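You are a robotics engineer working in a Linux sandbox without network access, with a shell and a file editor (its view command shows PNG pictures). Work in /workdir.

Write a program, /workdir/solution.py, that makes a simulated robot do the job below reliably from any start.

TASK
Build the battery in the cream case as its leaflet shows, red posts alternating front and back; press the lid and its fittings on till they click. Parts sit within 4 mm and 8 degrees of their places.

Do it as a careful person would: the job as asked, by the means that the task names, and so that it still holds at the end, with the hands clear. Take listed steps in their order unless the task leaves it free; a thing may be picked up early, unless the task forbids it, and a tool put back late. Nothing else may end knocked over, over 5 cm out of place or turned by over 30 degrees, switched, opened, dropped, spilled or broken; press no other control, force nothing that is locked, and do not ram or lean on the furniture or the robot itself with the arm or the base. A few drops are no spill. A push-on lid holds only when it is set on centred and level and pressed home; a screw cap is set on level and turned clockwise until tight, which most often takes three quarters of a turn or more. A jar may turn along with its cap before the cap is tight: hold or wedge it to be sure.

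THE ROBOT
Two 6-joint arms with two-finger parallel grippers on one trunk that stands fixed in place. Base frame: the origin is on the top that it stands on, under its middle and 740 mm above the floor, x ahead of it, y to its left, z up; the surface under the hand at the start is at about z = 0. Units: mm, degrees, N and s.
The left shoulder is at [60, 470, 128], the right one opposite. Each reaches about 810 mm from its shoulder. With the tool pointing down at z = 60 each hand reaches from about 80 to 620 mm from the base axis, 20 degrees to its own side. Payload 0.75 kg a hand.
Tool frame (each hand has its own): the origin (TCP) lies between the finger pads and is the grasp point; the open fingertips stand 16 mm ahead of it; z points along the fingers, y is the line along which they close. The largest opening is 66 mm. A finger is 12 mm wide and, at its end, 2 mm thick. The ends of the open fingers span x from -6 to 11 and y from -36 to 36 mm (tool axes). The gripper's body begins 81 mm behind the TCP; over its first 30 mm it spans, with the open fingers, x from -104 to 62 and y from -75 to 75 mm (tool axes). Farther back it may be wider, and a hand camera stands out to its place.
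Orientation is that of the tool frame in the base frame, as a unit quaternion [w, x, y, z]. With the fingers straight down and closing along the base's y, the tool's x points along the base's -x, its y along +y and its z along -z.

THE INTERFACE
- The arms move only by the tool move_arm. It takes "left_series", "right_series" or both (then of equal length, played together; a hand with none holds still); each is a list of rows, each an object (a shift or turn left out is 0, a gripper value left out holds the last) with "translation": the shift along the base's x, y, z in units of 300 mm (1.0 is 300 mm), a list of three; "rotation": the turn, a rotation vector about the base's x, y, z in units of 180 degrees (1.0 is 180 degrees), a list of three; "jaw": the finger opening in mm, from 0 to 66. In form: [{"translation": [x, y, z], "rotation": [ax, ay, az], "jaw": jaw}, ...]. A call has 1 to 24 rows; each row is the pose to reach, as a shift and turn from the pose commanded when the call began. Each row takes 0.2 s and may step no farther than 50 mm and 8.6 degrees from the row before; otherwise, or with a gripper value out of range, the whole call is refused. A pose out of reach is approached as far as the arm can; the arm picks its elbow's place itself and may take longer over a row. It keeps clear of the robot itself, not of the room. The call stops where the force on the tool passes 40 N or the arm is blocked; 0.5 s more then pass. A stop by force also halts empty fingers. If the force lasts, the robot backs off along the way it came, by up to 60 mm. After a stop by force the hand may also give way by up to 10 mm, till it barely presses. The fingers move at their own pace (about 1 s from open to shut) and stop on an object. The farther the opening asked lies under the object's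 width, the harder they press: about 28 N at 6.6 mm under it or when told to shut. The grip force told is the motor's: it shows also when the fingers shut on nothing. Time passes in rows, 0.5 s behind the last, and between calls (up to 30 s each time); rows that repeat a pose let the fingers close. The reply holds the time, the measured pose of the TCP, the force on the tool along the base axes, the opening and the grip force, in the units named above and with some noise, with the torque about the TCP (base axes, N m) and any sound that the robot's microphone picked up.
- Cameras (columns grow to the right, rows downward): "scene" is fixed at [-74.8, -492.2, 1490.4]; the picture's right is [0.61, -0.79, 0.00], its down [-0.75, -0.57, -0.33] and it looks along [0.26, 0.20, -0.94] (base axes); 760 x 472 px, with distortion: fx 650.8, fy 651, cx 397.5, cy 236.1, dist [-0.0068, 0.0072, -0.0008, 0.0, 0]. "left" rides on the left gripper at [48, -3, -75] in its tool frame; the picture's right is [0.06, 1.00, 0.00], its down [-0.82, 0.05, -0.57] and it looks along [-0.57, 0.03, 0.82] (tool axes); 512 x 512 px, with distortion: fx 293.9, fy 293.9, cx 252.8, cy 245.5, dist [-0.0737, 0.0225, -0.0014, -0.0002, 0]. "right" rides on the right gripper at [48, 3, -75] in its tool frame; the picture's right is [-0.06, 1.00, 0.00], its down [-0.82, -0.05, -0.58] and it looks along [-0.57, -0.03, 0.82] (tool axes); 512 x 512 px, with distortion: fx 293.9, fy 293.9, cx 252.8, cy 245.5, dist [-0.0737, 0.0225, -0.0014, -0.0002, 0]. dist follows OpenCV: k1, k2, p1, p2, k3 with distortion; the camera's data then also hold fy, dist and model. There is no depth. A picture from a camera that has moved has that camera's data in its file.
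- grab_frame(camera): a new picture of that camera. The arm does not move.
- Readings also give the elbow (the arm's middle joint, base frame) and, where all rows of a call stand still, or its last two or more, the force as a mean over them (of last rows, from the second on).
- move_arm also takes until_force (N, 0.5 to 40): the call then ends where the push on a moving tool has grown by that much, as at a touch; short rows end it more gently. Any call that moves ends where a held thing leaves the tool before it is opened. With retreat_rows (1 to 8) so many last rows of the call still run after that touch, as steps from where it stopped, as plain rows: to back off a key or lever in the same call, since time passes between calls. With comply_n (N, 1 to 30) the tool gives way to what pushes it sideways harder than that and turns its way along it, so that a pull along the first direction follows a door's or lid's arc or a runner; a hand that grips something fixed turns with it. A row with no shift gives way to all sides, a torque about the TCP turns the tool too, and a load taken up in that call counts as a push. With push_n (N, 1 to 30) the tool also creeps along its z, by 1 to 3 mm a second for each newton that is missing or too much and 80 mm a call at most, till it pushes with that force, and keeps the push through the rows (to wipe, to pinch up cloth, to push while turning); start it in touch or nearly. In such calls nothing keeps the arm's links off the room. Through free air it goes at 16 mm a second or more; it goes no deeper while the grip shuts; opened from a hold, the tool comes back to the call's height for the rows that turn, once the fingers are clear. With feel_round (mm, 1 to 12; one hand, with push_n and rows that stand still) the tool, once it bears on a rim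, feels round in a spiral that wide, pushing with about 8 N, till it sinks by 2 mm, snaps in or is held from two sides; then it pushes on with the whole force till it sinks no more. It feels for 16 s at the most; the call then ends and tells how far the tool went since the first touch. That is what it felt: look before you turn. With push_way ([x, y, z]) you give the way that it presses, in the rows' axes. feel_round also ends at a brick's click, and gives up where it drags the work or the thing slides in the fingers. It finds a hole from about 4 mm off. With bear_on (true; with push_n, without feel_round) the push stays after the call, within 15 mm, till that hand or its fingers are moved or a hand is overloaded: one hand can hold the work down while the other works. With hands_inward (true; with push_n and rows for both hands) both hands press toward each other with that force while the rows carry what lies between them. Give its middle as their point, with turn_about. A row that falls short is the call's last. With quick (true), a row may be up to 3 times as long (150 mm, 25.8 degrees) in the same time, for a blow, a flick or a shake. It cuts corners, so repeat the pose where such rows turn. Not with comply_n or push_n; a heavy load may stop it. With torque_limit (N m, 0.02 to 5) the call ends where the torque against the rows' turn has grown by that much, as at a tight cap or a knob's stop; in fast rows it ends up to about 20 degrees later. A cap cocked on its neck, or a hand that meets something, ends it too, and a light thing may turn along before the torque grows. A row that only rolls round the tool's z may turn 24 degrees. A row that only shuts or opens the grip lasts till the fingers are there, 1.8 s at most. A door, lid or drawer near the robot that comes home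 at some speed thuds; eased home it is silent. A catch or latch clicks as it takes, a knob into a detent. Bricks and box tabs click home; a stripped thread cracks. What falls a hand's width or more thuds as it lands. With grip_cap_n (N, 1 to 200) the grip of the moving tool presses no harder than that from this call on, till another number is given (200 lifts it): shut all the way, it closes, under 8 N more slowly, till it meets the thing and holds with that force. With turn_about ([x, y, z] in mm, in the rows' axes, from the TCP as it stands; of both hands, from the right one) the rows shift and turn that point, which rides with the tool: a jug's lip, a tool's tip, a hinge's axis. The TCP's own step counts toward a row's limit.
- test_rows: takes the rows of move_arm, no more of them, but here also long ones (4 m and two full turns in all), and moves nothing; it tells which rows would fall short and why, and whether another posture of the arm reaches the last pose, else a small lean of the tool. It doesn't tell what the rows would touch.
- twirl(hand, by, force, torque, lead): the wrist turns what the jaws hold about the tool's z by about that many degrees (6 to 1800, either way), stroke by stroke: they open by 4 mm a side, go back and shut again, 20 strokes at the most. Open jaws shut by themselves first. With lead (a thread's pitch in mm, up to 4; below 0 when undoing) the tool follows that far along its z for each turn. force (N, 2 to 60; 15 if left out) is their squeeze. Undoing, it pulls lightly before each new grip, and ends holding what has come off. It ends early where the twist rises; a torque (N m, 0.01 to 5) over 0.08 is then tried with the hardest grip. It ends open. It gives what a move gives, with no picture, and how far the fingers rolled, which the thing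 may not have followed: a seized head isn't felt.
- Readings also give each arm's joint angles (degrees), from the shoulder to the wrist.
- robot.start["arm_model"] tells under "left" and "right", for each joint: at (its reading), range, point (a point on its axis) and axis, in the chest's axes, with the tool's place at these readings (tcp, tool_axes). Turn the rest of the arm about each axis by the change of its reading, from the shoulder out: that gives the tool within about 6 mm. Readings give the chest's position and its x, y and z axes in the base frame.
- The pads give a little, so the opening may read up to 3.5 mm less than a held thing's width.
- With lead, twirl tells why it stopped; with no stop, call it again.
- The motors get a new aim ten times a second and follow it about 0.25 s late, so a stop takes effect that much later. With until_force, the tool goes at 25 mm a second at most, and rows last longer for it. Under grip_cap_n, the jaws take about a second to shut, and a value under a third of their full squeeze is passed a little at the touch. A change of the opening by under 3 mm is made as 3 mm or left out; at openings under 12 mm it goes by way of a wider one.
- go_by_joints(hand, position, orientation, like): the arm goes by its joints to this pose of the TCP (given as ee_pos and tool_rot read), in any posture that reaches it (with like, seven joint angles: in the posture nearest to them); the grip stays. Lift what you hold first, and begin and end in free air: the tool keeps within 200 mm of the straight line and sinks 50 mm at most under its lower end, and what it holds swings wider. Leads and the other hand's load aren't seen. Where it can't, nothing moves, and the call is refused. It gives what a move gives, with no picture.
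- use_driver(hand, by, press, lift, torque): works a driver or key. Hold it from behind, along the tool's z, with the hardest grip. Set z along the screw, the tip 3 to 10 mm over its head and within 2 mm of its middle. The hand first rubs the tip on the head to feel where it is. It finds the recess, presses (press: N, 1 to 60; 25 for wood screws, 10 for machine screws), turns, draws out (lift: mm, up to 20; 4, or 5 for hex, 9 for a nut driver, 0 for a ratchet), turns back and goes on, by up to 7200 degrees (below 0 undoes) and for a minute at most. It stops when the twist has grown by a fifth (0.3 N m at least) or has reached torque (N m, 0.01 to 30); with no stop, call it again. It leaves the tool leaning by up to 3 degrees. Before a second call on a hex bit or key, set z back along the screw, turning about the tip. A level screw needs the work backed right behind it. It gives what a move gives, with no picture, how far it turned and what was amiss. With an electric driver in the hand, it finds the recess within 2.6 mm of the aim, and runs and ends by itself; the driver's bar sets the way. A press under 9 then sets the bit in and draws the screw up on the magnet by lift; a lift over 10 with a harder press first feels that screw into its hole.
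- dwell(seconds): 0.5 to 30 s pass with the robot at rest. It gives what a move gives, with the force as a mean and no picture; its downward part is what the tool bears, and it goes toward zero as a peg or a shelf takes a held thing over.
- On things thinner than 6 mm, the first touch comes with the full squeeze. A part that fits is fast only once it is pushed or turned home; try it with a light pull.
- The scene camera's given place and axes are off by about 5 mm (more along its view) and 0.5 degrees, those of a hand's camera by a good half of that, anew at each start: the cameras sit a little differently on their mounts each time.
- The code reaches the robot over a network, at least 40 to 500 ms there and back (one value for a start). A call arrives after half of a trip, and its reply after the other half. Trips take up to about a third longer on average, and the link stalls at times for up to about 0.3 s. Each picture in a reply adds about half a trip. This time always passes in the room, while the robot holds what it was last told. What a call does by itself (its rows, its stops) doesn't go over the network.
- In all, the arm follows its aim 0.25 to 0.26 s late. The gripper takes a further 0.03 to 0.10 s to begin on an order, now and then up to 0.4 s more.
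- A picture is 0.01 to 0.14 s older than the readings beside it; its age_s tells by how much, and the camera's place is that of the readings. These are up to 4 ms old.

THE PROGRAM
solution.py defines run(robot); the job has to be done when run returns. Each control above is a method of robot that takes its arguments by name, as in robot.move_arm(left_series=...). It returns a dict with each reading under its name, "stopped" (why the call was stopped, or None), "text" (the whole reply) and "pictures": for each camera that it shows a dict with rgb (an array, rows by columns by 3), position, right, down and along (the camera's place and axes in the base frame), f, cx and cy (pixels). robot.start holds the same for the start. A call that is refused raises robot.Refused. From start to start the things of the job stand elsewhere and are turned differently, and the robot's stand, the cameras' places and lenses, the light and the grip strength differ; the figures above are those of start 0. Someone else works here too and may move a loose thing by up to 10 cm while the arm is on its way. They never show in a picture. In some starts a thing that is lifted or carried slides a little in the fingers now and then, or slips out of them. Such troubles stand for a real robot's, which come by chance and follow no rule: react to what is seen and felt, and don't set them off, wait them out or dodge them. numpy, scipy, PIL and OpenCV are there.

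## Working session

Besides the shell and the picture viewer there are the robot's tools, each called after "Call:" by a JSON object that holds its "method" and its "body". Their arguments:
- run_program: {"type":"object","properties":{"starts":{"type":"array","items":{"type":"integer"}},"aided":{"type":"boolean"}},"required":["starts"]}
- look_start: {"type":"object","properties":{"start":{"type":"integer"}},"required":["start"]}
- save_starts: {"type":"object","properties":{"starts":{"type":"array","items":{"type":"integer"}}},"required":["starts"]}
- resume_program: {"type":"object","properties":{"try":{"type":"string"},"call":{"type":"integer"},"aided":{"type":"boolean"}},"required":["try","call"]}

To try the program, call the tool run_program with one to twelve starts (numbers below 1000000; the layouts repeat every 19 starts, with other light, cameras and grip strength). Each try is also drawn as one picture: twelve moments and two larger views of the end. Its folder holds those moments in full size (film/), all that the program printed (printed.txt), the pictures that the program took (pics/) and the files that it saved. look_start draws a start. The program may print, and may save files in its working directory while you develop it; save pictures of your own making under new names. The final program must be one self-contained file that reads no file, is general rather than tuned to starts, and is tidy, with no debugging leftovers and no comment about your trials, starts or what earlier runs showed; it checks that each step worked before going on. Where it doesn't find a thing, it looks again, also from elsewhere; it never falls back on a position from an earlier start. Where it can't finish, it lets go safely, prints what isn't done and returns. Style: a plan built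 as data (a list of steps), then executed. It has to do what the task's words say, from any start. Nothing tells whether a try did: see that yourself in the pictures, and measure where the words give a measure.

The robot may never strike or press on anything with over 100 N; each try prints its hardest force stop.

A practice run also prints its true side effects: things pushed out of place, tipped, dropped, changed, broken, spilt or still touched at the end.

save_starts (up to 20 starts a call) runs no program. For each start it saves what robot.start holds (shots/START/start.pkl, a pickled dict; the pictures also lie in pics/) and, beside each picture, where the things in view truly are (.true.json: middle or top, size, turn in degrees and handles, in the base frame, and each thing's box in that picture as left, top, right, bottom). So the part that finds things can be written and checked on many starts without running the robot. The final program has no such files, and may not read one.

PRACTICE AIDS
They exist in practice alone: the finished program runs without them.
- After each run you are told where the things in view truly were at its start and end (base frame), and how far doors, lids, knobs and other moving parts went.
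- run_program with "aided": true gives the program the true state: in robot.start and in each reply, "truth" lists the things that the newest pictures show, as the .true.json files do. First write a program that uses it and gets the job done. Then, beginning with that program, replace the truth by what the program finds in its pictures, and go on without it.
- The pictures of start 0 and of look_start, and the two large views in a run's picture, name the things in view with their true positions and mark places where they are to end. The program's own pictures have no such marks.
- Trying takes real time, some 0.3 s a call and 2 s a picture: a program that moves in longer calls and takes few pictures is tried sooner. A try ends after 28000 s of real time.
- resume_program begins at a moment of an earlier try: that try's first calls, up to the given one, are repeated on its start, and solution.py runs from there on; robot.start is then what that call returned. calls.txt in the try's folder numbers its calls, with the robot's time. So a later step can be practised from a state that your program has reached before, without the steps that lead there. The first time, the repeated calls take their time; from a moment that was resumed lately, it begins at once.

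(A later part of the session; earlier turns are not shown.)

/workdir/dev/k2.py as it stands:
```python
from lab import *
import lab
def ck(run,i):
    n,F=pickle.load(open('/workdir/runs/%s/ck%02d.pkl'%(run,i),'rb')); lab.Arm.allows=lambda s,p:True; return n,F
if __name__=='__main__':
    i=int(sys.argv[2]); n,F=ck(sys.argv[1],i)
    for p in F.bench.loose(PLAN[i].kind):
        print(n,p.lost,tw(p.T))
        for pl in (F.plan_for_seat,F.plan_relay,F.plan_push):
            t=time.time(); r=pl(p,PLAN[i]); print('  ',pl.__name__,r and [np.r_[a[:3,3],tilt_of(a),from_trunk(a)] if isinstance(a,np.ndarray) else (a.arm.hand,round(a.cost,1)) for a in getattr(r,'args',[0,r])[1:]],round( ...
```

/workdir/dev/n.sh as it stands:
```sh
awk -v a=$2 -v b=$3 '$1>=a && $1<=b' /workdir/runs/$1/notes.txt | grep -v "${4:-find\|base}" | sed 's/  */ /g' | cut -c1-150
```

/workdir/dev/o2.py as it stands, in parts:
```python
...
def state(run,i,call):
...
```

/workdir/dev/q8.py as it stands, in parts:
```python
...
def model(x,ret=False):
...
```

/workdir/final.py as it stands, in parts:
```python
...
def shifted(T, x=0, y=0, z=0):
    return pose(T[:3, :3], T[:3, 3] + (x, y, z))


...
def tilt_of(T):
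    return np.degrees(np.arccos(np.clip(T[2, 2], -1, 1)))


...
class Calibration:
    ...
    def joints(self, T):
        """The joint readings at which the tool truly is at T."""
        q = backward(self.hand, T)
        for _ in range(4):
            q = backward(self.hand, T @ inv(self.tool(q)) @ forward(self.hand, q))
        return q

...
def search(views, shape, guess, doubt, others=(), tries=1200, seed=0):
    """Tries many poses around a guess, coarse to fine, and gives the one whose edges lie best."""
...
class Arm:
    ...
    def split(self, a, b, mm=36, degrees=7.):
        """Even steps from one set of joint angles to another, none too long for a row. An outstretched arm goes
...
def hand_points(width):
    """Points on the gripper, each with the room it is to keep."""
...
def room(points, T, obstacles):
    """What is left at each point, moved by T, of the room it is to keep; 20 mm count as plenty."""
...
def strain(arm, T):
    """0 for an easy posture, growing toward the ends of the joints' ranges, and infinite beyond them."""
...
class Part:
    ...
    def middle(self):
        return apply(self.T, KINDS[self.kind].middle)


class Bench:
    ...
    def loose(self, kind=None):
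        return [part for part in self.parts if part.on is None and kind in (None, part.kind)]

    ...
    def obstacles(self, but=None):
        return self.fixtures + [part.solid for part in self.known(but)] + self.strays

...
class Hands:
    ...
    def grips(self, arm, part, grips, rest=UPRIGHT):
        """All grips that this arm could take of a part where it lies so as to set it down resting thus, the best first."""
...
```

View /workdir/runs/049_start137/film.png

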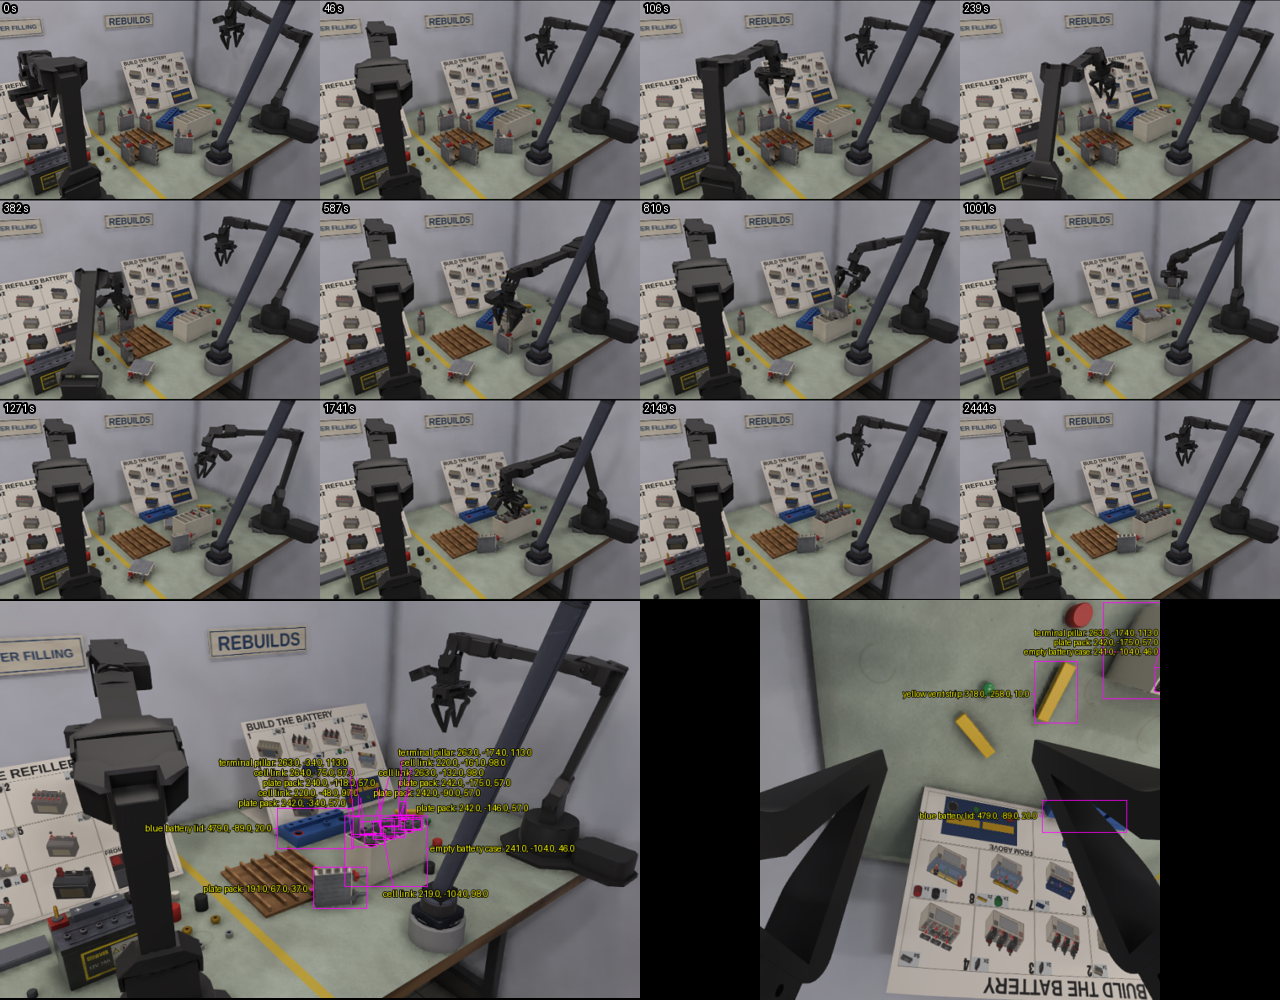

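```bash
cd /workdir/dev; ./n.sh 049_start137 340 500 | head -90
```

```text
 340 487 confirm pack 0.69 176 0.69 176 [-0.19 1. 0.98 0.16 0.25 -0.02]
 340 487 direct [172.13 8.53 0.73 0.2 0.05 -90.02] 0.1 180
 344 495 confirm pack 0.67 174 0.67 174 [-0.41 -0.43 -1.14 -0.16 -0.12 0.21]
 346 496 confirm pack 0.66 347 0.69 172 [-0.13 -0.17 -0.11 0. -0.01 -0.21]
 353 503 confirm pack 0.65 159 0.66 159 [0.06 0.04 0.44 0.03 0.09 0.23]
 356 509 TROUBLE pack in cell 2 the pack slipped out of the fingers
 358 512 anchor jump [ 0.19 -0. -0.13 0.08 0.08 0. ] 511.5
 395 564 direct [169.88 10.96 0.06 -0.09 0.02 -90.19] 0.5 170
 400 583 confirm pack 0.7 176 0.69 177 [-1.08 -0.24 -0.5 -0.02 0.16 0.16]
 402 584 confirm pack 0.69 351 0.68 174 [-0.1 0.03 -0.02 -0. 0.05 0.08]
 410 592 confirm pack 0.7 168 0.69 168 [ 0.61 0.38 0.44 0.04 -0.07 0.03]
 413 596 held 0.31 -> 0.76 [ 0.37 -0.48 0.1 0.13 0.36 0.22]
 415 599 held 0.50 -> 0.67 [ 0.67 -0.08 -0.49 -0.53 -1.41 -0.13]
 417 601 held 0.24 -> 0.67 [-4. -0.21 -0.23 -0.55 15.58 0.38]
 417 601 see 0.67 [ 18.5 4.56 15.02 0.07 -14.6 -0.94]
 419 605 held 0.22 -> 0.72 [-2.92 0.08 1.11 0.16 12.42 -0.2 ]
 419 605 see 0.72 [ 17.85 5.96 16.6 2.53 -11.84 -2.87]
 421 609 held 0.16 -> 0.75 [-2.21 0.14 0.8 0.55 12.53 0.05]
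 421 609 see 0.75 [ 19.07 7.69 16.81 2.74 -11.69 -3.93]
 423 612 held 0.29 -> 0.70 [-1.79 -0.12 1.29 -0.4 7.42 -0.08]
 423 612 see 0.70 [12.77 14.84 14.27 3.54 -6.73 -3.44]
 425 616 held 0.24 -> 0.70 [-1.93 -0.05 1.43 0.05 8.88 -0.42]
 425 616 see 0.70 [11.46 14.4 13.51 3.42 -7.24 -1.88]
 427 620 held 0.22 -> 0.71 [-1.66 0.12 0.82 0.37 9.14 -0.49]
 427 620 see 0.71 [12.83 14.01 13.57 3.67 -7.58 -2.08]
 429 623 held 0.30 -> 0.65 [-1.48 0.19 0.62 -0.05 8.3 -0.66]
 429 623 see 0.65 [13.38 12.85 13.21 3.36 -6.74 -2.01]
 431 627 held 0.25 -> 0.60 [-1.83 -0.31 1.33 -0.62 6.96 -0.23]
 431 627 see 0.60 [11.44 8.85 11.83 1.68 -5.85 -1.24]
 433 631 sunk -11.9 [-3.3, -8.0, 31.0]
 434 632 sunk -12.2 [-2.9, -6.8, 28.8]
 435 634 TROUBLE pack in cell 2 the pack cannot be seated as it is held
 435 634 landing True [ 456. -520. 0. 0. 0. 120.]
 439 646 held 0.14 -> 0.50 [ 13.29 0.1 0.46 2.06 -49.18 -0.43]
 439 646 landing False [ 456. -520. 0. 0. 0. 120.]
 442 650 held 0.41 -> 0.50 [ 0.05 -0.06 -0.08 0.3 -0.6 0.07]
 446 655 confirm pack 0.71 115 0.7 115 [-5.29 -2. -2.96 1.17 -1.48 2.3 ]
 446 655 direct [ 469.35 -517.86 1.82 0.05 0.03 124.07] 0.4 180
 450 663 confirm pack 0.71 179 0.71 179 [-0.22 0.02 -0.51 0.01 0.31 0.22]
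 452 664 confirm pack 0.73 351 0.74 172 [-0.03 -0.04 -0.39 0.01 0.01 0.04]
 460 672 confirm pack 0.71 169 0.7 169 [-0.26 -0.26 0.91 -0.13 -0.1 -0.31]
 463 676 held 0.38 -> 0.59 [-0.85 -0.8 0.87 -0.13 0.22 0.17]
 468 686 see 0.63 [-2.06 7.08 21.64 2.51 1.75 -0.62]
 470 689 held 0.21 -> 0.66 [ 1.84 0.08 -2.21 1.2 -7.97 -0.44]
 470 689 see 0.66 [13.99 -0.57 2.01 -0.04 -8.67 0.13]
 472 693 held 0.30 -> 0.67 [ 1.48 -0.06 -0.46 -0.81 -6.58 0.33]
 472 693 see 0.67 [12.22 2.25 2.99 1.47 -6.8 -1.23]
 474 697 held 0.27 -> 0.64 [ 1.92 -0.32 -0.87 0.66 -6.56 0.59]
 474 697 see 0.64 [ 9.59 0.4 7.64 0.18 -6.05 -1.21]
 476 701 held 0.43 -> 0.71 [ 0.75 -0.25 0.31 -0. -6.29 -0.18]
 476 701 see 0.71 [10.38 2. 7.68 1.18 -5.58 -0.94]
 478 705 held 0.48 -> 0.74 [ 1.26 -0.1 -0.05 -0.16 -6.79 -0.11]
 478 705 see 0.74 [ 9.9 3.86 8.01 1.58 -6.01 -0.73]
 480 708 held 0.36 -> 0.57 [ 2.24 0.53 -1.74 -0.16 0.47 -0.31]
 480 708 see 0.57 [-0.13 5.76 10.44 1.8 1.13 -0.81]
 482 713 see 0.56 [ 0.8 1.65 5.37 0.65 0.49 -0.13]
 484 718 sunk -0.8 [-1.3, -6.8, 9.8]
 485 719 sunk -0.2 [-6.7, -13.0, 10.0]
 486 721 TROUBLE pack in cell 2 the pack cannot be seated as it is held
 486 721 landing False [ 469.87 -518.12 1.83 -0.25 0.03 124.02]
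 489 729 held 0.15 -> 0.67 [-6.8 -0.35 6.7 0.53 13.59 -0.16]
 489 729 landing False [ 469.87 -518.12 1.83 -0.25 0.03 124.02]
 496 737 confirm pack 0.57 117 0.56 117 [ 0.55 1.14 1.02 0.49 -0.08 -0.07]
 496 737 direct [ 470.32 -512.11 2.68 -0.02 -0.03 124.45] 0.3 170
 499 738 confirm pack 0.63 146 0.64 146 [-0.03 0.59 0.13 0.01 0.22 -0.21]
```

```bash
cd /workdir/dev; ./n.sh 049_start137 660 940 | head -120
```

```text
 661 981 held 0.41 -> 0.67 [-0.25 0.09 1.72 1.92 -4.25 0.8 ]
 661 981 see 0.67 [ 3.06 -3.44 7.18 -1.45 -2.8 -0.84]
 663 986 sunk -6.9 [-4.5, -6.6, 17.5]
 664 987 sunk -6.3 [-4.3, -5.6, 14.9]
 665 988 TROUBLE pack in cell 2 the pack cannot be seated as it is held
 665 988 landing False [ 469.84 -509.71 1.79 -0.2 0.17 124.71]
 668 996 held 0.29 -> 0.62 [ 2.45 0.29 -1.35 -0.02 -9.55 0.22]
 668 996 landing False [ 469.84 -509.71 1.79 -0.2 0.17 124.71]
 675 1004 confirm pack 0.63 117 0.63 117 [ 0.5 0.94 -0.04 -0.06 -0.36 0.24]
 675 1004 direct [ 468.12 -509.17 2.23 -0.04 -0.05 125.08] 1.0 170
 678 1007 confirm pack 0.77 175 0.77 175 [-0.03 -0.18 -0.9 0.04 0.2 -0.19]
 680 1008 confirm pack 0.74 347 0.72 172 [-0.06 0.02 -0.13 0.08 0.04 -0.01]
 689 1016 confirm pack 0.65 171 0.68 171 [ 0.13 -0.22 0.22 0.02 -0.14 0.33]
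 692 1020 held 0.66 -> 0.70 [-0.21 -0.07 0.17 0.05 0.32 0.3 ]
 695 1028 held 0.19 -> 0.72 [ 1.66 0.01 2.97 -0.04 -6.63 0.24]
 697 1030 held 0.32 -> 0.69 [ 1.03 -0.08 -0.4 0.14 -3.28 0.17]
 697 1030 see 0.69 [ 4.99 -0.67 11.73 -0.08 -3.03 -0.05]
 699 1034 held 0.41 -> 0.60 [ 0.47 0. -0.25 0.67 -1.41 0.34]
 699 1034 see 0.60 [ 5.68 -2.98 6.18 -0.3 -1.04 -0.32]
 701 1037 held 0.33 -> 0.68 [ 1.3 0.04 -0.48 -0.56 -4.65 -0.19]
 701 1037 see 0.68 [ 7. -1.1 7. 1.19 -3.99 -0.16]
 703 1041 held 0.29 -> 0.66 [ 1.25 -0. -0.41 0.01 -4.5 0.08]
 703 1041 see 0.66 [ 6.98 -0.45 8.44 0.77 -3.57 -0.28]
 705 1045 held 0.39 -> 0.67 [ 1.31 -0.09 -0.51 0.17 -4.22 0.13]
 705 1045 see 0.67 [ 7.08 0.67 8.01 0.76 -3.25 -0.48]
 707 1048 held 0.33 -> 0.65 [ 0.93 0.01 0.32 0.59 -4.11 0.71]
 707 1048 see 0.65 [ 7.37 -0.7 8.39 0.14 -3.09 -1.01]
 709 1052 held 0.39 -> 0.56 [ 0.06 -0.02 -0.15 -0.15 -0.84 0.44]
 709 1052 see 0.56 [ 2.08 1.38 8.85 0.97 0.01 -0.47]
 711 1056 held 0.49 -> 0.65 [ 1.82 -0.11 -0.44 -0.44 -4.9 -0.84]
 711 1056 see 0.65 [ 5.66 1.87 8.57 1.24 -4.32 0.15]
 712 1058 TROUBLE pack in cell 2 the right hand has met something
 713 1060 TROUBLE pack in cell 2 the pack slipped out of the fingers
 714 1061 anchor jump [-0.6 0.92 1.84 0.11 -0.41 -0.07] 1061.1
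 745 1107 stock: lost lid 0.10846954335691032 2425
 745 1107 relay pack [254.86 -45.47 104.06 50.56 -79. 50.56] right 58 170 [ 376. -200. 0. 0. 0. 0.]
 748 1141 confirm pack 0.69 168 0.69 168 [ 0.38 -1.09 -0.03 -0.7 -0.58 1.22]
 750 1143 confirm pack 0.69 335 0.73 167 [-0.16 0.17 -0.09 -0. -0.06 -0.17]
 756 1148 confirm pack 0.7 334 0.7 166 [-0.16 0.36 0.11 0.12 0.23 -0.46]
 765 1160 held 0.23 -> 0.56 [-1.7 0.17 0.32 0.38 0.04 -0.01]
 765 1160 landing False [ 376. -200. 0. 0. 0. 0.]
 767 1163 landing False [ 376. -200. 0. 0. 0. 0.]
 770 1166 held 0.51 -> 0.58 [-0.7 -0.22 0.8 -0.22 0.39 0.29]
 774 1170 confirm pack 0.69 174 0.69 174 [-1.08 -0.32 -1.09 -0.03 0.64 0.36]
 774 1170 direct [ 378.07 -200.6 -0.19 -0.18 0.04 0.49] 1.0 160
 777 1172 confirm pack 0.65 157 0.65 157 [-0.05 0.12 -0. -0. 0.05 0.04]
 779 1173 confirm pack 0.66 328 0.68 171 [ 0.03 0.06 0.08 -0.08 -0.07 -0.07]
 784 1177 confirm pack 0.68 166 0.67 166 [-0.15 0.12 0.41 -0.05 -0.15 0.08]
 787 1181 held 0.38 -> 0.64 [ 0.05 1.01 -0.16 0.01 -0.15 -0.2 ]
 790 1188 anchor jump [ 0.78 0.28 1.52 0.09 -0.23 -0.02] 1188.1
 792 1189 inspect 0.00 78 [ 0.21 -0.09 0.13 0.05 0.13 -0.02]
 794 1192 inspect 0.00 157 [ 0.29 -0.38 0.51 0.13 0.15 0.14]
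 796 1195 inspect 0.00 224 [ 0.03 -0.33 0.65 0.2 0.01 0.37]
 796 1195 TROUBLE pack in cell 2 the pack slipped out of the fingers
 830 1241 stock: lost pillar 0.050565953549067004 246
 831 1241 relay pack [519.47 199.89 0.15 -0.04 -0.29 59.09] left 58 180 [136. 104. 0. 0. 0. 120.]
 835 1280 confirm pack 0.68 169 0.68 169 [-0.04 0.46 0.55 0.18 -0.09 -0.77]
 837 1281 confirm pack 0.69 343 0.69 174 [-0.15 -0.25 -0.31 -0.1 -0.03 0.08]
 846 1289 confirm pack 0.7 162 0.69 163 [-0.47 0.11 -0.12 -0.06 0.07 -0.03]
 849 1294 held 0.30 -> 0.72 [-0.69 0.81 5.21 0.2 0.8 0.75]
 849 1294 landing False [136. 104. 0. 0. 0. 120.]
 851 1297 landing False [136. 104. 0. 0. 0. 120.]
 858 1305 confirm pack 0.71 175 0.71 175 [ 0.39 -1.84 0.45 0.43 0.81 0.05]
 858 1305 direct [146.09 113.19 0.76 0.12 -0.2 120.1 ] 3.0 160
 862 1313 confirm pack 0.79 175 0.8 175 [-0.02 0.68 -0.65 0.34 0.14 -0.04]
 864 1315 confirm pack 0.72 346 0.7 171 [ 0.16 -0.37 -0.09 -0.17 0.04 -0.23]
 869 1320 confirm pack 0.71 167 0.71 167 [ 0.08 0.16 0.17 -0.03 -0.13 -0.09]
 873 1328 held 0.47 -> 0.73 [-0. 0.44 -0.02 -0.02 0.06 -0.15]
 878 1339 see 0.63 [ 0.53 1.22 7.62 -0.16 0.15 0.4 ]
 880 1343 held 0.60 -> 0.66 [ 0.22 0.07 -0.06 0.45 -0.08 0.21]
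 880 1343 see 0.66 [ 0.81 0.82 5.92 -0.09 0.53 0.22]
 882 1346 see 0.68 [-0.07 0.06 5.78 0.09 0.63 -0.25]
 883 1348 sunk 6.7 [-3.7, -5.7, -6.3]
 885 1350 lowered 0.68 [ 0.13 0.55 0.18 -0.15 -0.23 0.08] [1.9, 5.0, 9.2] None
 889 1354 inspect 0.69 64 [ 0.04 0.59 -0.04 -0.3 0.01 0.06]
 889 1354 STEP 4 pack in cell 4 cpu 254
 891 1354 relay pack [185.23 194.64 11.93 -94.45 49.68 94.58] left 58 170 [120. 104. 0. 0. 0. 120.]
 895 1362 confirm pack 0.69 136 0.69 136 [-0.52 -0.76 -0.07 -0.62 0.06 -1.68]
 897 1364 confirm pack 0.66 302 0.69 166 [ 0.57 0.94 -0.14 0.36 -0.03 0.41]
 906 1373 confirm pack 0.47 321 0.66 155 [-0.07 0.17 -1.65 1.43 -0.12 0.07]
 915 1386 held 0.19 -> 0.71 [ -3.31 0.07 2.12 -0.53 -11.29 -1.4 ]
 916 1386 landing False [120. 104. 0. 0. 0. 120.]
 919 1388 landing False [120. 104. 0. 0. 0. 120.]
 926 1396 confirm pack 0.68 140 0.68 140 [-0.45 0.22 0.86 0.73 1.03 0.32]
 927 1396 relay pack [127.18 112.66 1.47 0.1 -0.06 120.2 ] left 58 180 [120. 56. 0. 0. 0. 180.]
 930 1400 confirm pack 0.69 171 0.69 171 [ 0.7 -0.14 -0.76 -0.07 -0.05 0.04]
 932 1402 confirm pack 0.71 345 0.73 174 [-0.07 0.11 -0.28 0.02 -0.01 -0.02]
 936 1406 TROUBLE pack in cell 4 something is in the way of the fingers
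 939 1408 relay pack [126.88 113.22 0.44 0.13 -0.15 120.23] left 23 180 [120. 56. 0. 0. 0. 150.]
```

```bash
cd /workdir/dev; ./n.sh 049_start137 285 320 | head -40; cat show.py | head -30; python3 show.py 049_start137 300 302 304 306 310 312 415 417
```

```text
 291 413 confirm pack 0.67 167 0.66 167 [ 0.41 0.18 0.7 0.21 0.11 -0.1 ]
 294 417 held 0.14 -> 0.73 [ 2.37 -0.66 7.41 -0.2 0.51 0.84]
 297 424 held 0.51 -> 0.68 [ 0.47 -0.08 0.39 -0.21 -1.71 0.09]
 299 426 held 0.22 -> 0.39 [-3.35 -0.12 8.53 1.94 3.28 3.52]
 299 426 see 0.39 [ 0.83 2.12 0.05 1.52 -2.84 -3.87]
 301 431 see 0.40 [-0.41 -0.56 7.13 -0.16 -0.45 -0.08]
 303 435 see 0.37 [-0.51 -0.53 7.07 -0.16 -0.42 -0.12]
 305 440 see 0.41 [ 0.4 0.03 6.95 -0.2 -0.5 -0.09]
 306 442 sunk -0.3 [-3.0, -6.6, 1.4]
 310 448 anchor jump [-0.32 -0.7 3.83 0.25 -0.39 -0.07] 448.1
 312 449 inspect 0.00 54 [ 0.04 0.39 -0.01 -0.19 -0.01 0.03]
 314 452 inspect 0.00 137 [-0.3 0.29 -0.07 -0.17 -0.23 -0.74]
 316 456 inspect 0.62 203 [ 0.31 -0.03 1.14 -0.04 0.17 -0.33]
 316 456 STEP 3 pack in cell 2 cpu 59
 316 456 relay pack [253.8 229.14 0.32 0.3 0.24 -99.29] left 58 180 [168. 8. 0. -0. -0. -90.]
 320 464 confirm pack 0.7 176 0.7 176 [ 0.51 0.13 -0.11 0.09 -0.1 -0.06]
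"""show.py RUN call call ... : pictures with the believed parts drawn"""
from lab import *
from rec import load as _l
def views(run):
    L=load('/workdir/runs/'+run+'/log.pkl'); R=load('/workdir/runs/'+run+'/views.pkl') if 0 else []
    with open('/workdir/runs/'+run+'/views.pkl','rb') as f:
        while True:
            try: R.append(pickle.load(f))
            except Exception: break
    first=[i for i,(n,k,r) in enumerate(L) if n=='grab_frame' and k['camera']!='scene'][0]; off=R[0][0]-first; out={}
    for n,h,T,eye,w,m,parts in R:
        r=L[n-off][2]; p=r['pictures'][h]; v=View(p,T); v.mask_fingers(eye,w,m); v.hand=h; v.parts=parts; v.truth=r.get('truth'); v.eye=eye; v.picture=p; out[n]=v
    return out
if __name__=='__main__':
    V=views(sys.argv[1]); ims=[]; k=float(os.environ.get('K',1)); plain=os.environ.get('PLAIN')
    for c in map(int,sys.argv[2:]):
        n=min(V,key=lambda n:abs(n-c)); v=V[n]
        items=[(KINDS[kd].shape,T) for kd,T,lost,on,held in v.parts if T is not None and not lost and np.linalg.norm(T[:3,3]-v.T[:3,3])<420]
        im=draw(v,items,k,crop=False) if items and not plain else cv2.resize(np.array(v.rgb),None,fx=k,fy=k)
        im=np.ascontiguousarray(im); cv2.putText(im,str(n),(5,20),0,.7,(255,0,0),2); ims.append(im)
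    per=int(os.environ.get('PER',3)); save(vcat([hcat(ims[i:i+per]) for i in range(0,len(ims),per)]))
```

View /tmp/a.png

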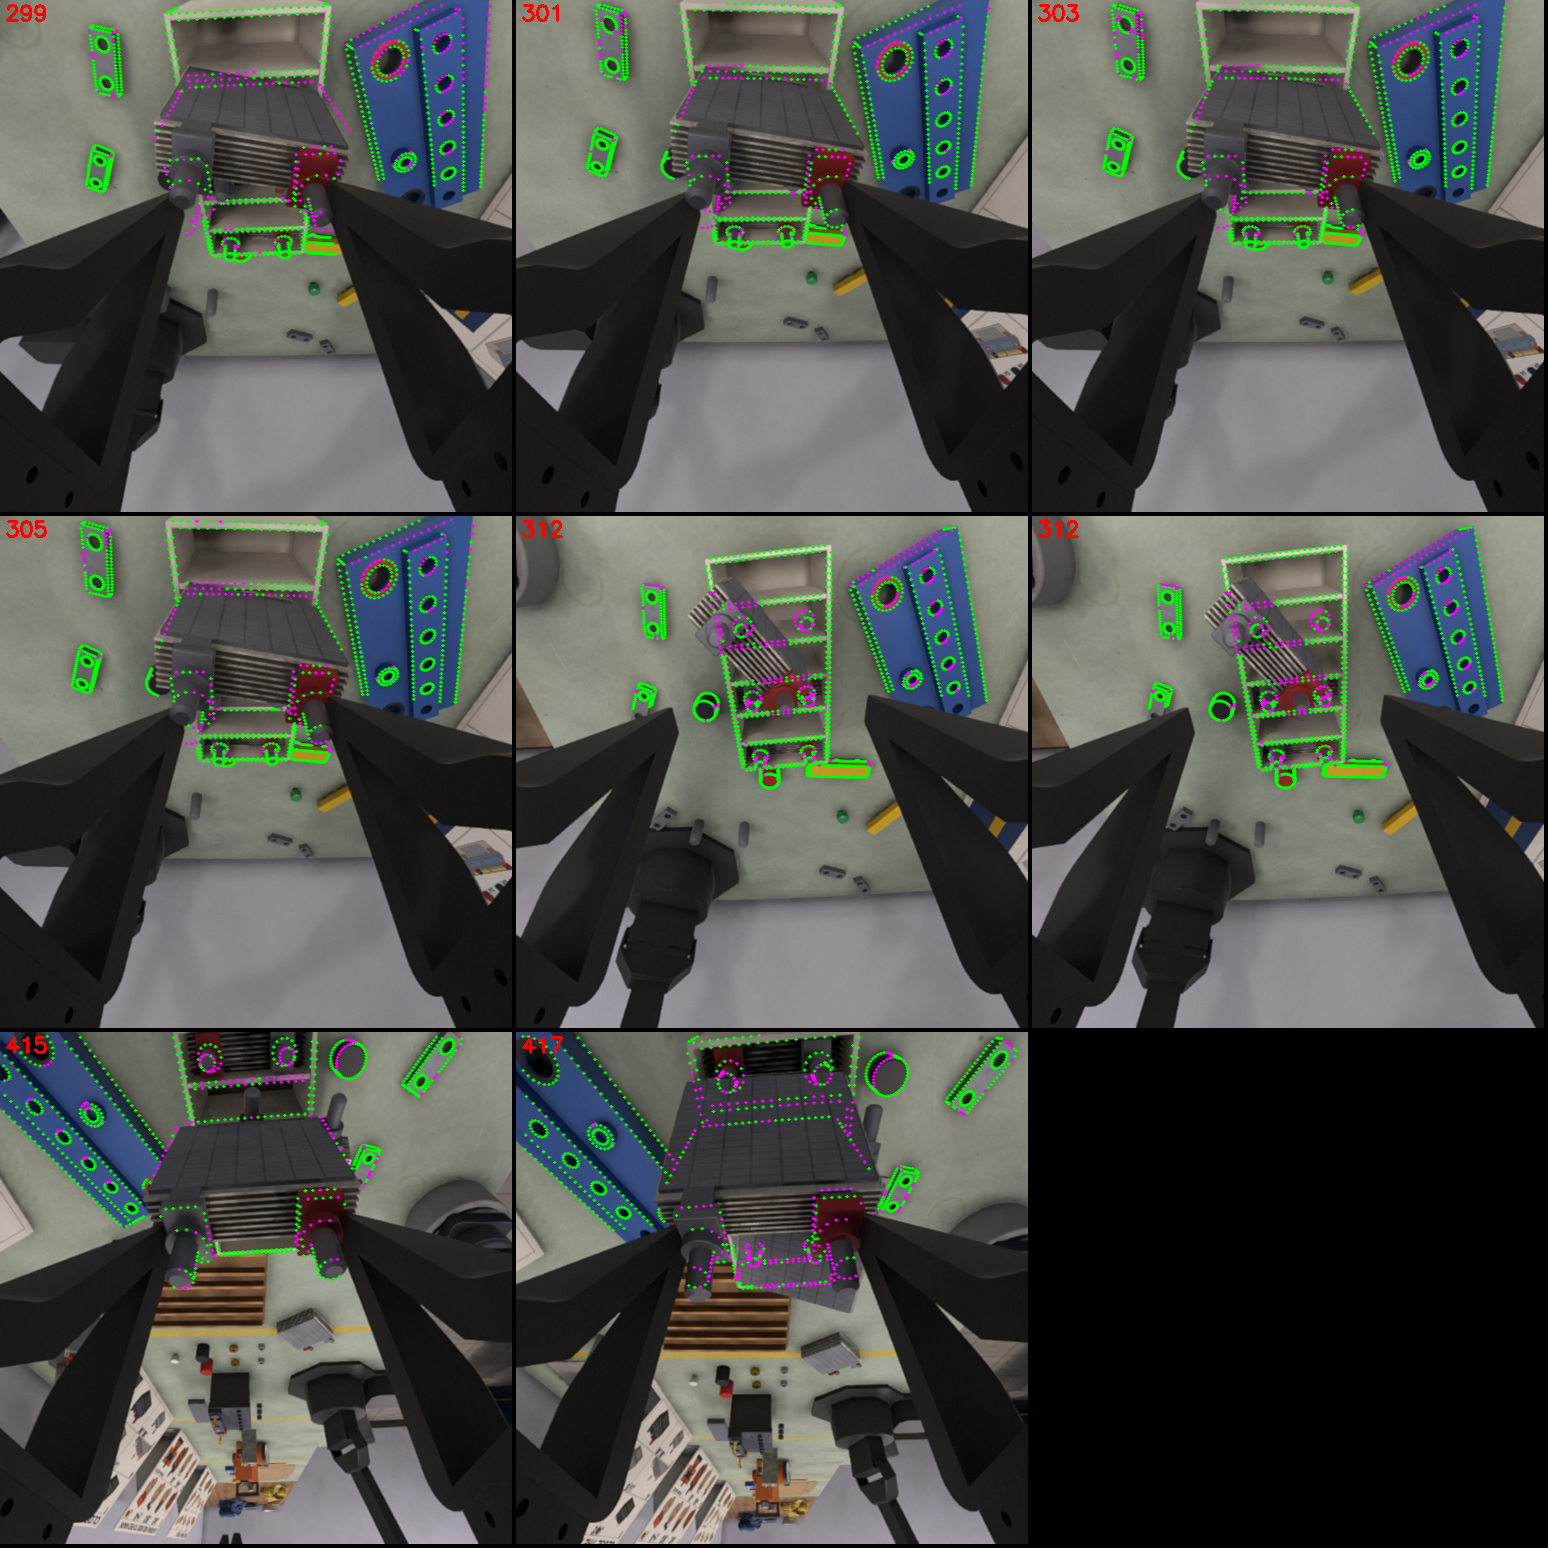

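```bash
cd /workdir/dev; cat o2.py; cat > m10.py <<'E'
import glob,re,sys
import numpy as np
for f in sorted(glob.glob('/workdir/runs/0[34]*/notes.txt')):
    run=f.split('/')[-2]
    if int(run[:3]) not in (33,34,35,36,37,40,42,45,48,49): continue
    L=open(f).read().split('\n'); kind=None; tot=0; flagged=False
    for i,l in enumerate(L):
        m=re.search(r'confirm (\w+)',l)
        if m: kind=m.group(1); tot=0; flagged=False
        m=re.search(r'held (\S+) -> (\S+) \[(.*)\]',l)
        if m and kind=='pack':
            v=np.array(m.group(3).split(),float); tot+=v[2]
            if tot>3.5 and not flagged:
                flagged=True
                nxt=next((x for x in L[i+1:] if re.search('TROUBLE|STEP|confirm',x)),'')
                print(run,l.split()[0],round(tot,1),m.group(2),'|',' '.join(nxt.split())[:80])
E
python3 m10.py
```

```text
from show import *
from k2 import ck
from k4 import why
def records(run):
    R=[]
    with open('/workdir/runs/'+run+'/views.pkl','rb') as f:
        while True:
            try: R.append(pickle.load(f))
            except Exception: return R
def state(run,i,call):
    n,F=ck(run,i); kind=PLAN[i].kind
    R=records(run); R=([r for r in R if r[0]>call]+R[-1:])[0]
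    for p,(k,T,l,o,h) in zip(F.bench.parts,R[-1]):
        assert p.kind==k
        if T is not None and p.on is None:
            p.T=T; p.lost=False
            if o: p.on=F.bench.lid; p.seat=inv(F.bench.lid.T)@T
    return F,F.bench.loose(kind),PLAN[i]
CASES=[('043_start62',17,1050),('043_start64',15,983),('043_start66',16,979),('043_start67',17,1124),('043_start76',15,1053),('043_start77',16,1405),('043_start77',17,1506)]
if __name__=='__main__':
  for c in CASES:
    F,P,step=state(*c)
    for p in P:
        print(c,p.kind,p.middle.round(),'tilt',tilt_of(p.T).round(),p.T[2,:3].round(1),'case frame',apply(inv(F.bench.case.T),p.middle).round(),[(q.kind,(q.middle-p.middle).round()) for q in F.bench.loose() if q is not p and np.linalg.norm(q.middle-p.middle)<90])
        for pl in (F.plan_for_seat,F.plan_relay,F.plan_turning,F.plan_push):
            t=time.time(); r=pl(p,step); print('  ',pl.__name__,bool(r),round(time.time()-t,1),end='')
        print('  takings',len(F.takings(p)),len(F.takings(p,KINDS[p.kind].falls[0])),len(F.takings(p,p.T)))
036_start20 314 3.9 0.57 | 322 407 confirm pack 0.57 117 0.56 117 [ 1.29 1.42 -1.3 -0.28 -2.79 -2.08]
036_start23 211 4.2 0.72 | 220 332 STEP 2 pack in cell 5 cpu 59
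036_start23 302 6.9 0.74 | 319 463 STEP 4 pack in cell 4 cpu 67
036_start53 274 7.2 0.60 | 291 368 STEP 4 pack in cell 4 cpu 75
037_start37 236 5.7 0.66 | 261 348 STEP 3 pack in cell 2 cpu 61
037_start37 301 7.8 0.60 | 322 431 STEP 4 pack in cell 4 cpu 68
037_start37 368 5.1 0.59 | 383 511 STEP 5 pack in cell 6 cpu 77
037_start38 261 4.4 0.67 | 282 372 STEP 2 pack in cell 5 cpu 143
037_start38 299 4.6 0.69 | 305 406 confirm pack 0.62 158 0.62 158 [-0.07 0.45 0.27 0.21 0.03 0.03]
037_start39 324 4.4 0.72 | 341 460 STEP 4 pack in cell 4 cpu 61
037_start40 255 13.2 0.69 | 261 432 confirm pack 0.71 160 0.71 160 [-1.79 0.44 -0.13 -0.12 0.49 0.19]
037_start40 279 11.9 0.64 | 292 485 STEP 3 pack in cell 2 cpu 78
037_start40 363 9.4 0.72 | 369 605 confirm pack 0.67 181 0.67 181 [ 0.82 -0.84 0.04 -0.24 -0.14 0.22]
037_start41 144 6.8 0.66 | 159 278 STEP 1 pack in cell 3 cpu 74
037_start42 282 7.0 0.70 | 288 460 confirm pack 0.65 130 0.64 130 [-0.55 -0.61 1.71 0.02 -0.08 0.07]
037_start42 488 6.1 0.72 | 499 746 STEP 6 link from cell 1 to 2 cpu 127
037_start44 182 5.5 0.70 | 197 298 STEP 2 pack in cell 5 cpu 66
037_start44 295 8.6 0.63 | 310 453 STEP 4 pack in cell 4 cpu 76
037_start55 199 6.0 0.58 | 214 345 STEP 2 pack in cell 5 cpu 102
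037_start55 284 6.5 0.70 | 290 453 confirm pack 0.66 175 0.66 175 [-0.12 -0.52 -0.08 -1.08 1.14 0.83]
040_start42 265 6.2 0.69 | 282 422 STEP 3 pack in cell 2 cpu 88
040_start48 353 6.9 0.75 | 357 576 STEP 4 pack in cell 4 cpu 64
040_start48 408 8.5 0.69 | 419 667 confirm pack 0.65 172 0.65 172 [ 1.19 0.12 0.42 0.03 -0.19 -0.11]
040_start48 444 3.9 0.57 | 457 725 STEP 6 link from cell 1 to 2 cpu 70
040_start52 147 6.4 0.63 | 170 313 STEP 1 pack in cell 3 cpu 52
040_start52 370 6.9 0.73 | 393 676 STEP 5 pack in cell 6 cpu 69
040_start52 406 5.8 0.74 | 416 715 confirm pack 0.68 121 0.68 121 [ 0.59 0.11 0.15 -0.2 0.06 0.16]
040_start63 144 5.5 0.68 | 161 290 STEP 1 pack in cell 3 cpu 65
040_start63 210 8.1 0.65 | 221 372 confirm pack 0.68 181 0.69 180 [-1.46 -0.3 -0.92 0.22 -0.1 0.02]
040_start63 241 3.9 0.61 | 249 410 confirm pack 0.71 107 0.71 107 [-0.52 0.69 -0.49 -0.23 0.09 -0.05]
040_start63 264 4.9 0.65 | 277 458 STEP 3 pack in cell 2 cpu 74
042_start60 214 5.0 0.64 | 218 373 confirm pack 0.7 131 0.7 131 [ 0.44 0.65 -0.94 -0.17 0.09 -0.11]
042_start73 208 3.6 0.71 | 219 304 confirm pack 0.61 122 0.6 121 [-0.25 0.21 1.17 0.28 0.06 0.41]
042_start73 246 10.8 0.60 | 255 370 STEP 3 pack in cell 2 cpu 76
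042_start75 300 4.8 0.68 | 307 456 confirm pack 0.69 121 0.68 121 [ 0.62 -0.59 0.4 0.09 -0.27 0.38]
042_start75 482 12.6 0.67 | 497 706 STEP 6 link from cell 1 to 2 cpu 109
045_start100 386 13.1 0.68 | 393 501 confirm pack 0.64 174 0.64 174 [ 0.76 0.53 0.88 0.27 -0.06 -0.17]
045_start101 392 7.0 0.65 | 403 513 STEP 5 pack in cell 6 cpu 48
045_start102 144 6.8 0.51 | 165 267 STEP 1 pack in cell 3 cpu 29
045_start103 300 3.7 0.73 | 304 402 STEP 3 pack in cell 2 cpu 36
045_start104 175 6.2 0.58 | 203 286 STEP 2 pack in cell 5 cpu 32
045_start106 199 5.5 0.71 | 212 338 STEP 2 pack in cell 5 cpu 57
045_start106 368 5.7 0.73 | 386 597 STEP 5 pack in cell 6 cpu 66
048_start120 430 5.9 0.66 | 445 559 STEP 5 pack in cell 6 cpu 108
048_start137 139 11.3 0.42 | 156 229 STEP 1 pack in cell 3 cpu 30
048_start137 400 7.6 0.72 | 411 562 confirm pack 0.69 181 0.69 181 [ 1.04 -0.3 0.15 -0.05 -0.21 0.34]
049_start122 458 4.6 0.67 | 465 675 confirm pack 0.76 174 0.76 174 [-0.73 -0.14 -0.65 0.38 -0.47 0.54]
049_start130 230 4.7 0.64 | 245 303 STEP 3 pack in cell 2 cpu 28
049_start137 294 7.4 0.73 | 316 456 STEP 3 pack in cell 2 cpu 59
049_start137 425 4.0 0.70 | 435 634 TROUBLE pack in cell 2 the pack cannot be seated as it is held
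049_start137 849 5.2 0.72 | 858 1305 confirm pack 0.71 175 0.71 175 [ 0.39 -1.84 0.45 0.43 0.81 0.05]
049_start137 954 5.6 0.77 | 965 1437 confirm pack 0.66 126 0.66 126 [-0.09 -0.37 0.94 0.04 0.3 0.01]
049_start137 1074 12.0 0.69 | 1081 1626 confirm pack 0.71 172 0.71 172 [ 0.56 -0.77 -0.01 0.02 -0.47 0.26]
```

```bash
cd /workdir/dev; cat > m11.py <<'E'
import glob,re,sys
import numpy as np
first=[];multi=[];see=[]
for f in sorted(glob.glob('/workdir/runs/0[34]*/notes.txt')):
    run=f.split('/')[-2]
    if int(run[:3]) not in (40,42,45,48,49): continue
    L=open(f).read().split('\n'); step=-1; cur=[]; last=None
    for i,l in enumerate(L):
        m=re.search(r'STEP (\d+)',l)
        if m or 'TROUBLE' in l:
            if cur and step<6:
                first.append(cur[0])
                if len(cur)>1: multi.append((run,l.split()[0],cur))
            cur=[]
            if m: step=int(m.group(1))
        m=re.search(r'inspect (\S+)',l)
        if m: cur.append(float(m.group(1)))
        m=re.search(r' see (\S+)',l)
        if m: last=float(m.group(1))
        if 'sunk' in l and step<6 and last: see.append(last); last=None
print(np.percentile(first,[0,1,2,5,25,50,75,100]),len(first)); print(multi); print(np.sort(see)[:15],len(see))
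E
python3 m11.py; cat k2.py k4.py | head -60; cat > o6.py <<'E'
from o2 import *
F,P,step=state('049_start137',13,1640)
p=P[0]; print(p.T.round(1), F.bench.fixtures[2][0].boxes)
print([(q.kind,q.middle.round()) for q in F.bench.loose() if not q.lost])
for arm in (F.bench.right,F.bench.left):
  for hold,c in KINDS['lid'].grips[0].holds:
    T=p.T@hold; print(arm.hand,round(tilt_of(T)),np.degrees(arm.model.joints(T)).round(),round(strain(arm,T),1),round(strain(arm,shifted(T,z=35)),1),room(hand_points(40),T,F.bench.obstacles(p)).min().round(1))
E
python3 o6.py
```

```text
[0.    0.304 0.328 0.385 0.525 0.69  0.75  1.   ] 291
[('040_start43', '253', [0.33, 0.44]), ('040_start48', '457', [0.41, 0.46]), ('040_start52', '393', [0.41, 0.46]), ('040_start56', '337', [0.41, 0.42]), ('040_start56', '464', [0.4, 0.47]), ('040_start61', '225', [0.35, 0.37, 0.38]), ('040_start61', '277', [0.32, 0.48]), ('040_start63', '475', [0.35, 0.5]), ('040_start80', '167', [0.32, 0.34, 0.36]), ('040_start80', '273', [0.35, 0.47]), ('040_start80', '388', [0.25, 0.44]), ('042_start60', '251', [0.41, 0.51]), ('042_start65', '406', [0.42, 0.42, 0.35]), ('042_start70', '158', [0.39, 0.45]), ('042_start70', '195', [0.37, 0.37, 0.34]), ('042_start70', '228', [0.41, 0.33, 0.34]), ('042_start70', '290', [0.31, 0.5]), ('042_start70', '350', [0.37, 0.45]), ('042_start73', '193', [0.38, 0.46]), ('042_start74', '404', [0.42, 0.52]), ('042_start75', '192', [0.38, 0.43]), ('042_start82', '272', [0.37, 0.41, 0.43]), ('049_start137', '316', [0.0, 0.0, 0.62]), ('049_start137', '796', [0.0, 0.0, 0.0])]
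[0.41 0.5  0.51 0.52 0.52 0.53 0.54 0.54 0.54 0.56 0.56 0.56 0.56 0.57
 0.57] 300
from lab import *
import lab
def ck(run,i):
    n,F=pickle.load(open('/workdir/runs/%s/ck%02d.pkl'%(run,i),'rb')); lab.Arm.allows=lambda s,p:True; return n,F
if __name__=='__main__':
    i=int(sys.argv[2]); n,F=ck(sys.argv[1],i)
    for p in F.bench.loose(PLAN[i].kind):
        print(n,p.lost,tw(p.T))
        for pl in (F.plan_for_seat,F.plan_relay,F.plan_push):
            t=time.time(); r=pl(p,PLAN[i]); print('  ',pl.__name__,r and [np.r_[a[:3,3],tilt_of(a),from_trunk(a)] if isinstance(a,np.ndarray) else (a.arm.hand,round(a.cost,1)) for a in getattr(r,'args',[0,r])[1:]],round(time.time()-t,1))
from lab import *
import lab
lab.Arm.allows=lambda s,p:True
def end(run): return pickle.load(open('/workdir/runs/%s/ckend.pkl'%run,'rb'))[1]
def why(F,arm,T,w,part):
    q=arm.model.joints(T); H=hand_points(w); obs=F.bench.obstacles(part); names=['table','wall','leaf']+[p.kind for p in F.bench.known(part)]
    r=[room(H,T,[o]) for o in obs]; i=int(np.argmin([x.min() for x in r]))
    return np.degrees(q).round(),'strain %.1f %.1f'%(strain(arm,T),strain(arm,shifted(T,z=35))),names[i],r[i].min().round(1),H[r[i].argmin(),:3].round(),'trunk %.0f'%from_trunk(T)
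if __name__=='__main__':
    F=end('025_start15'); p=F.bench.loose('pack')[0]; arm=F.bench.left; print(tw(p.T)); k=KINDS['pack']
    G=F.grips(arm,p,k.grips+k.spare_grips); print(len(G))
    for pl in G:
        T=p.T@pl.hold; top,up,lo=F.way_in(arm,T,F.travel_height('pack',inv(pl.hold)))
        print(pl.grip.width,tilt_of(T).round(),*why(F,arm,T,pl.grip.opening,p),F.can_go(arm,T,pl.grip.opening,'pack',inv(pl.hold),F.bench.obstacles(p)),top[:3,3].round(),strain(arm,top),len(F.landings(arm,p,inv(pl.hold),68)))
    print([(q.kind,q.T[:2,3].round()) for q in F.bench.known(p) if np.linalg.norm(q.T[:3,3]-p.T[:3,3])<200])
    F=end('025_start11'); p=F.bench.loose('pack')[0]; print(tw(p.T),apply(p.T,(0,0,98)))
    for arm in (F.bench.right,F.bench.left):
        for hold,c in k.grips[0].holds[4:6]:
            U=tipped_up(p.T)@hold; print(arm.hand,'U',*why(F,arm,U,68,p))
            for lean in (0,-30,30):
                R=U[:3,:3]@ry(np.radians(lean)); print('   ',lean,*why(F,arm,pose(R,apply(p.T,(0,0,98.5))-R@PADS),68,p))
    F=end('025_start6'); p=F.bench.loose('link')[0]; r=F.plan_push(p,PLAN[10]); print(tw(p.T),tw(F.bench.fixtures[1][1]),r and [(a[:3,3],from_trunk(a)) for a in r.args[1:]])
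    print([ (i,r['text'][-60:]) for i,(n,k,r) in enumerate(load('/workdir/runs/025_start6/log.pkl')) if n=='test_rows' and i>570][:4])
[[ -0.    1.   -0.  485. ]
 [ -1.   -0.    0.  -98.3]
 [  0.    0.    1.   -0.2]
 [  0.    0.    0.    1. ]] [((np.float64(581.0149110606942), np.float32(-760.0), 0), (np.float32(836.0), np.float32(-440.0), np.float64(588.684504996209))), ((np.float64(476.87072888943766), np.float32(-440.0), 0), (np.float32(722.0), np.float32(-100.0), np.float64(542.3165276855677))), ((np.float64(482.3520016352933), np.float32(-100.0), 0), (np.float32(728.0), np.float32(0.0), np.float64(544.7569475440225))), ((np.float64(581.0149110606942), np.float32(0.0), 0), (np.float32(836.0), np.float32(260.0), np.float64(588.684504996209))), ((np.float64(454.94563790601524), np.float32(260.0), 0), (np.float32(698.0), np.float32(420.0), np.float64(532.5548482517485)))]
[('case', array([ 246., -110.,   46.])), ('lid', array([485., -98.,  19.])), ('eye', array([ 335., -357.,    9.])), ('strip', array([ 404., -357.,   10.])), ('strip', array([ 321., -264.,   10.])), ('red cap', array([ 231., -272.,   11.])), ('black cap', array([ 166., -168.,   11.]))]
right 160 [ 35.  40.  67.  22.  62. 121.] 0.2 0.4 -5.4
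right 160 [ 46.  69.  11. -11. 114. -45.] inf inf -3.7
right 170 [ 38.  44.  56.  12.  72. 129.] 1.3 2.1 -3.3
right 170 [ 43.  68.  11.  -4. 108. -45.] inf inf -1.9
right 180 [ 40.  52.  42.   4.  86. 134.] inf inf -3.0
right 180 [ 41.  53.  39.   4.  87. -46.] inf inf -2.4
right 170 [ 43.  68.  11.  -4. 108. 135.] inf inf -1.5
right 170 [ 38.  45.  55.  12.  73. -50.] 1.6 2.5 -3.2
right 160 [ 45.  69.  11. -11. 114. 135.] inf inf -3.1
right 160 [ 35.  40.  66.  21.  62. -58.] 0.3 0.6 -5.0
left 160 [-56.  71.  11.  13. 115.  39.] inf inf -5.4
left 160 [ -48.   70.   11.  -13.   86. -137.] inf inf -3.7
left 170 [-54.  70.  11.   7. 108.  39.] inf inf -3.3
left 170 [ -50.   69.   11.   -6.   93. -139.] inf inf -1.9
left 180 [-52.  69.  11.   0. 101.  40.] inf inf -3.0
left 180 [ -52.   69.   11.    0.  101. -140.] inf inf -2.4
left 170 [-50.  69.  11.  -6.  93.  41.] inf inf -1.5
left 170 [ -54.   70.   11.    7.  108. -141.] inf inf -3.2
left 160 [-48.  70.  11. -13.  86.  43.] inf inf -3.1
left 160 [ -56.   71.   11.   13.  115. -140.] inf inf -5.0
```

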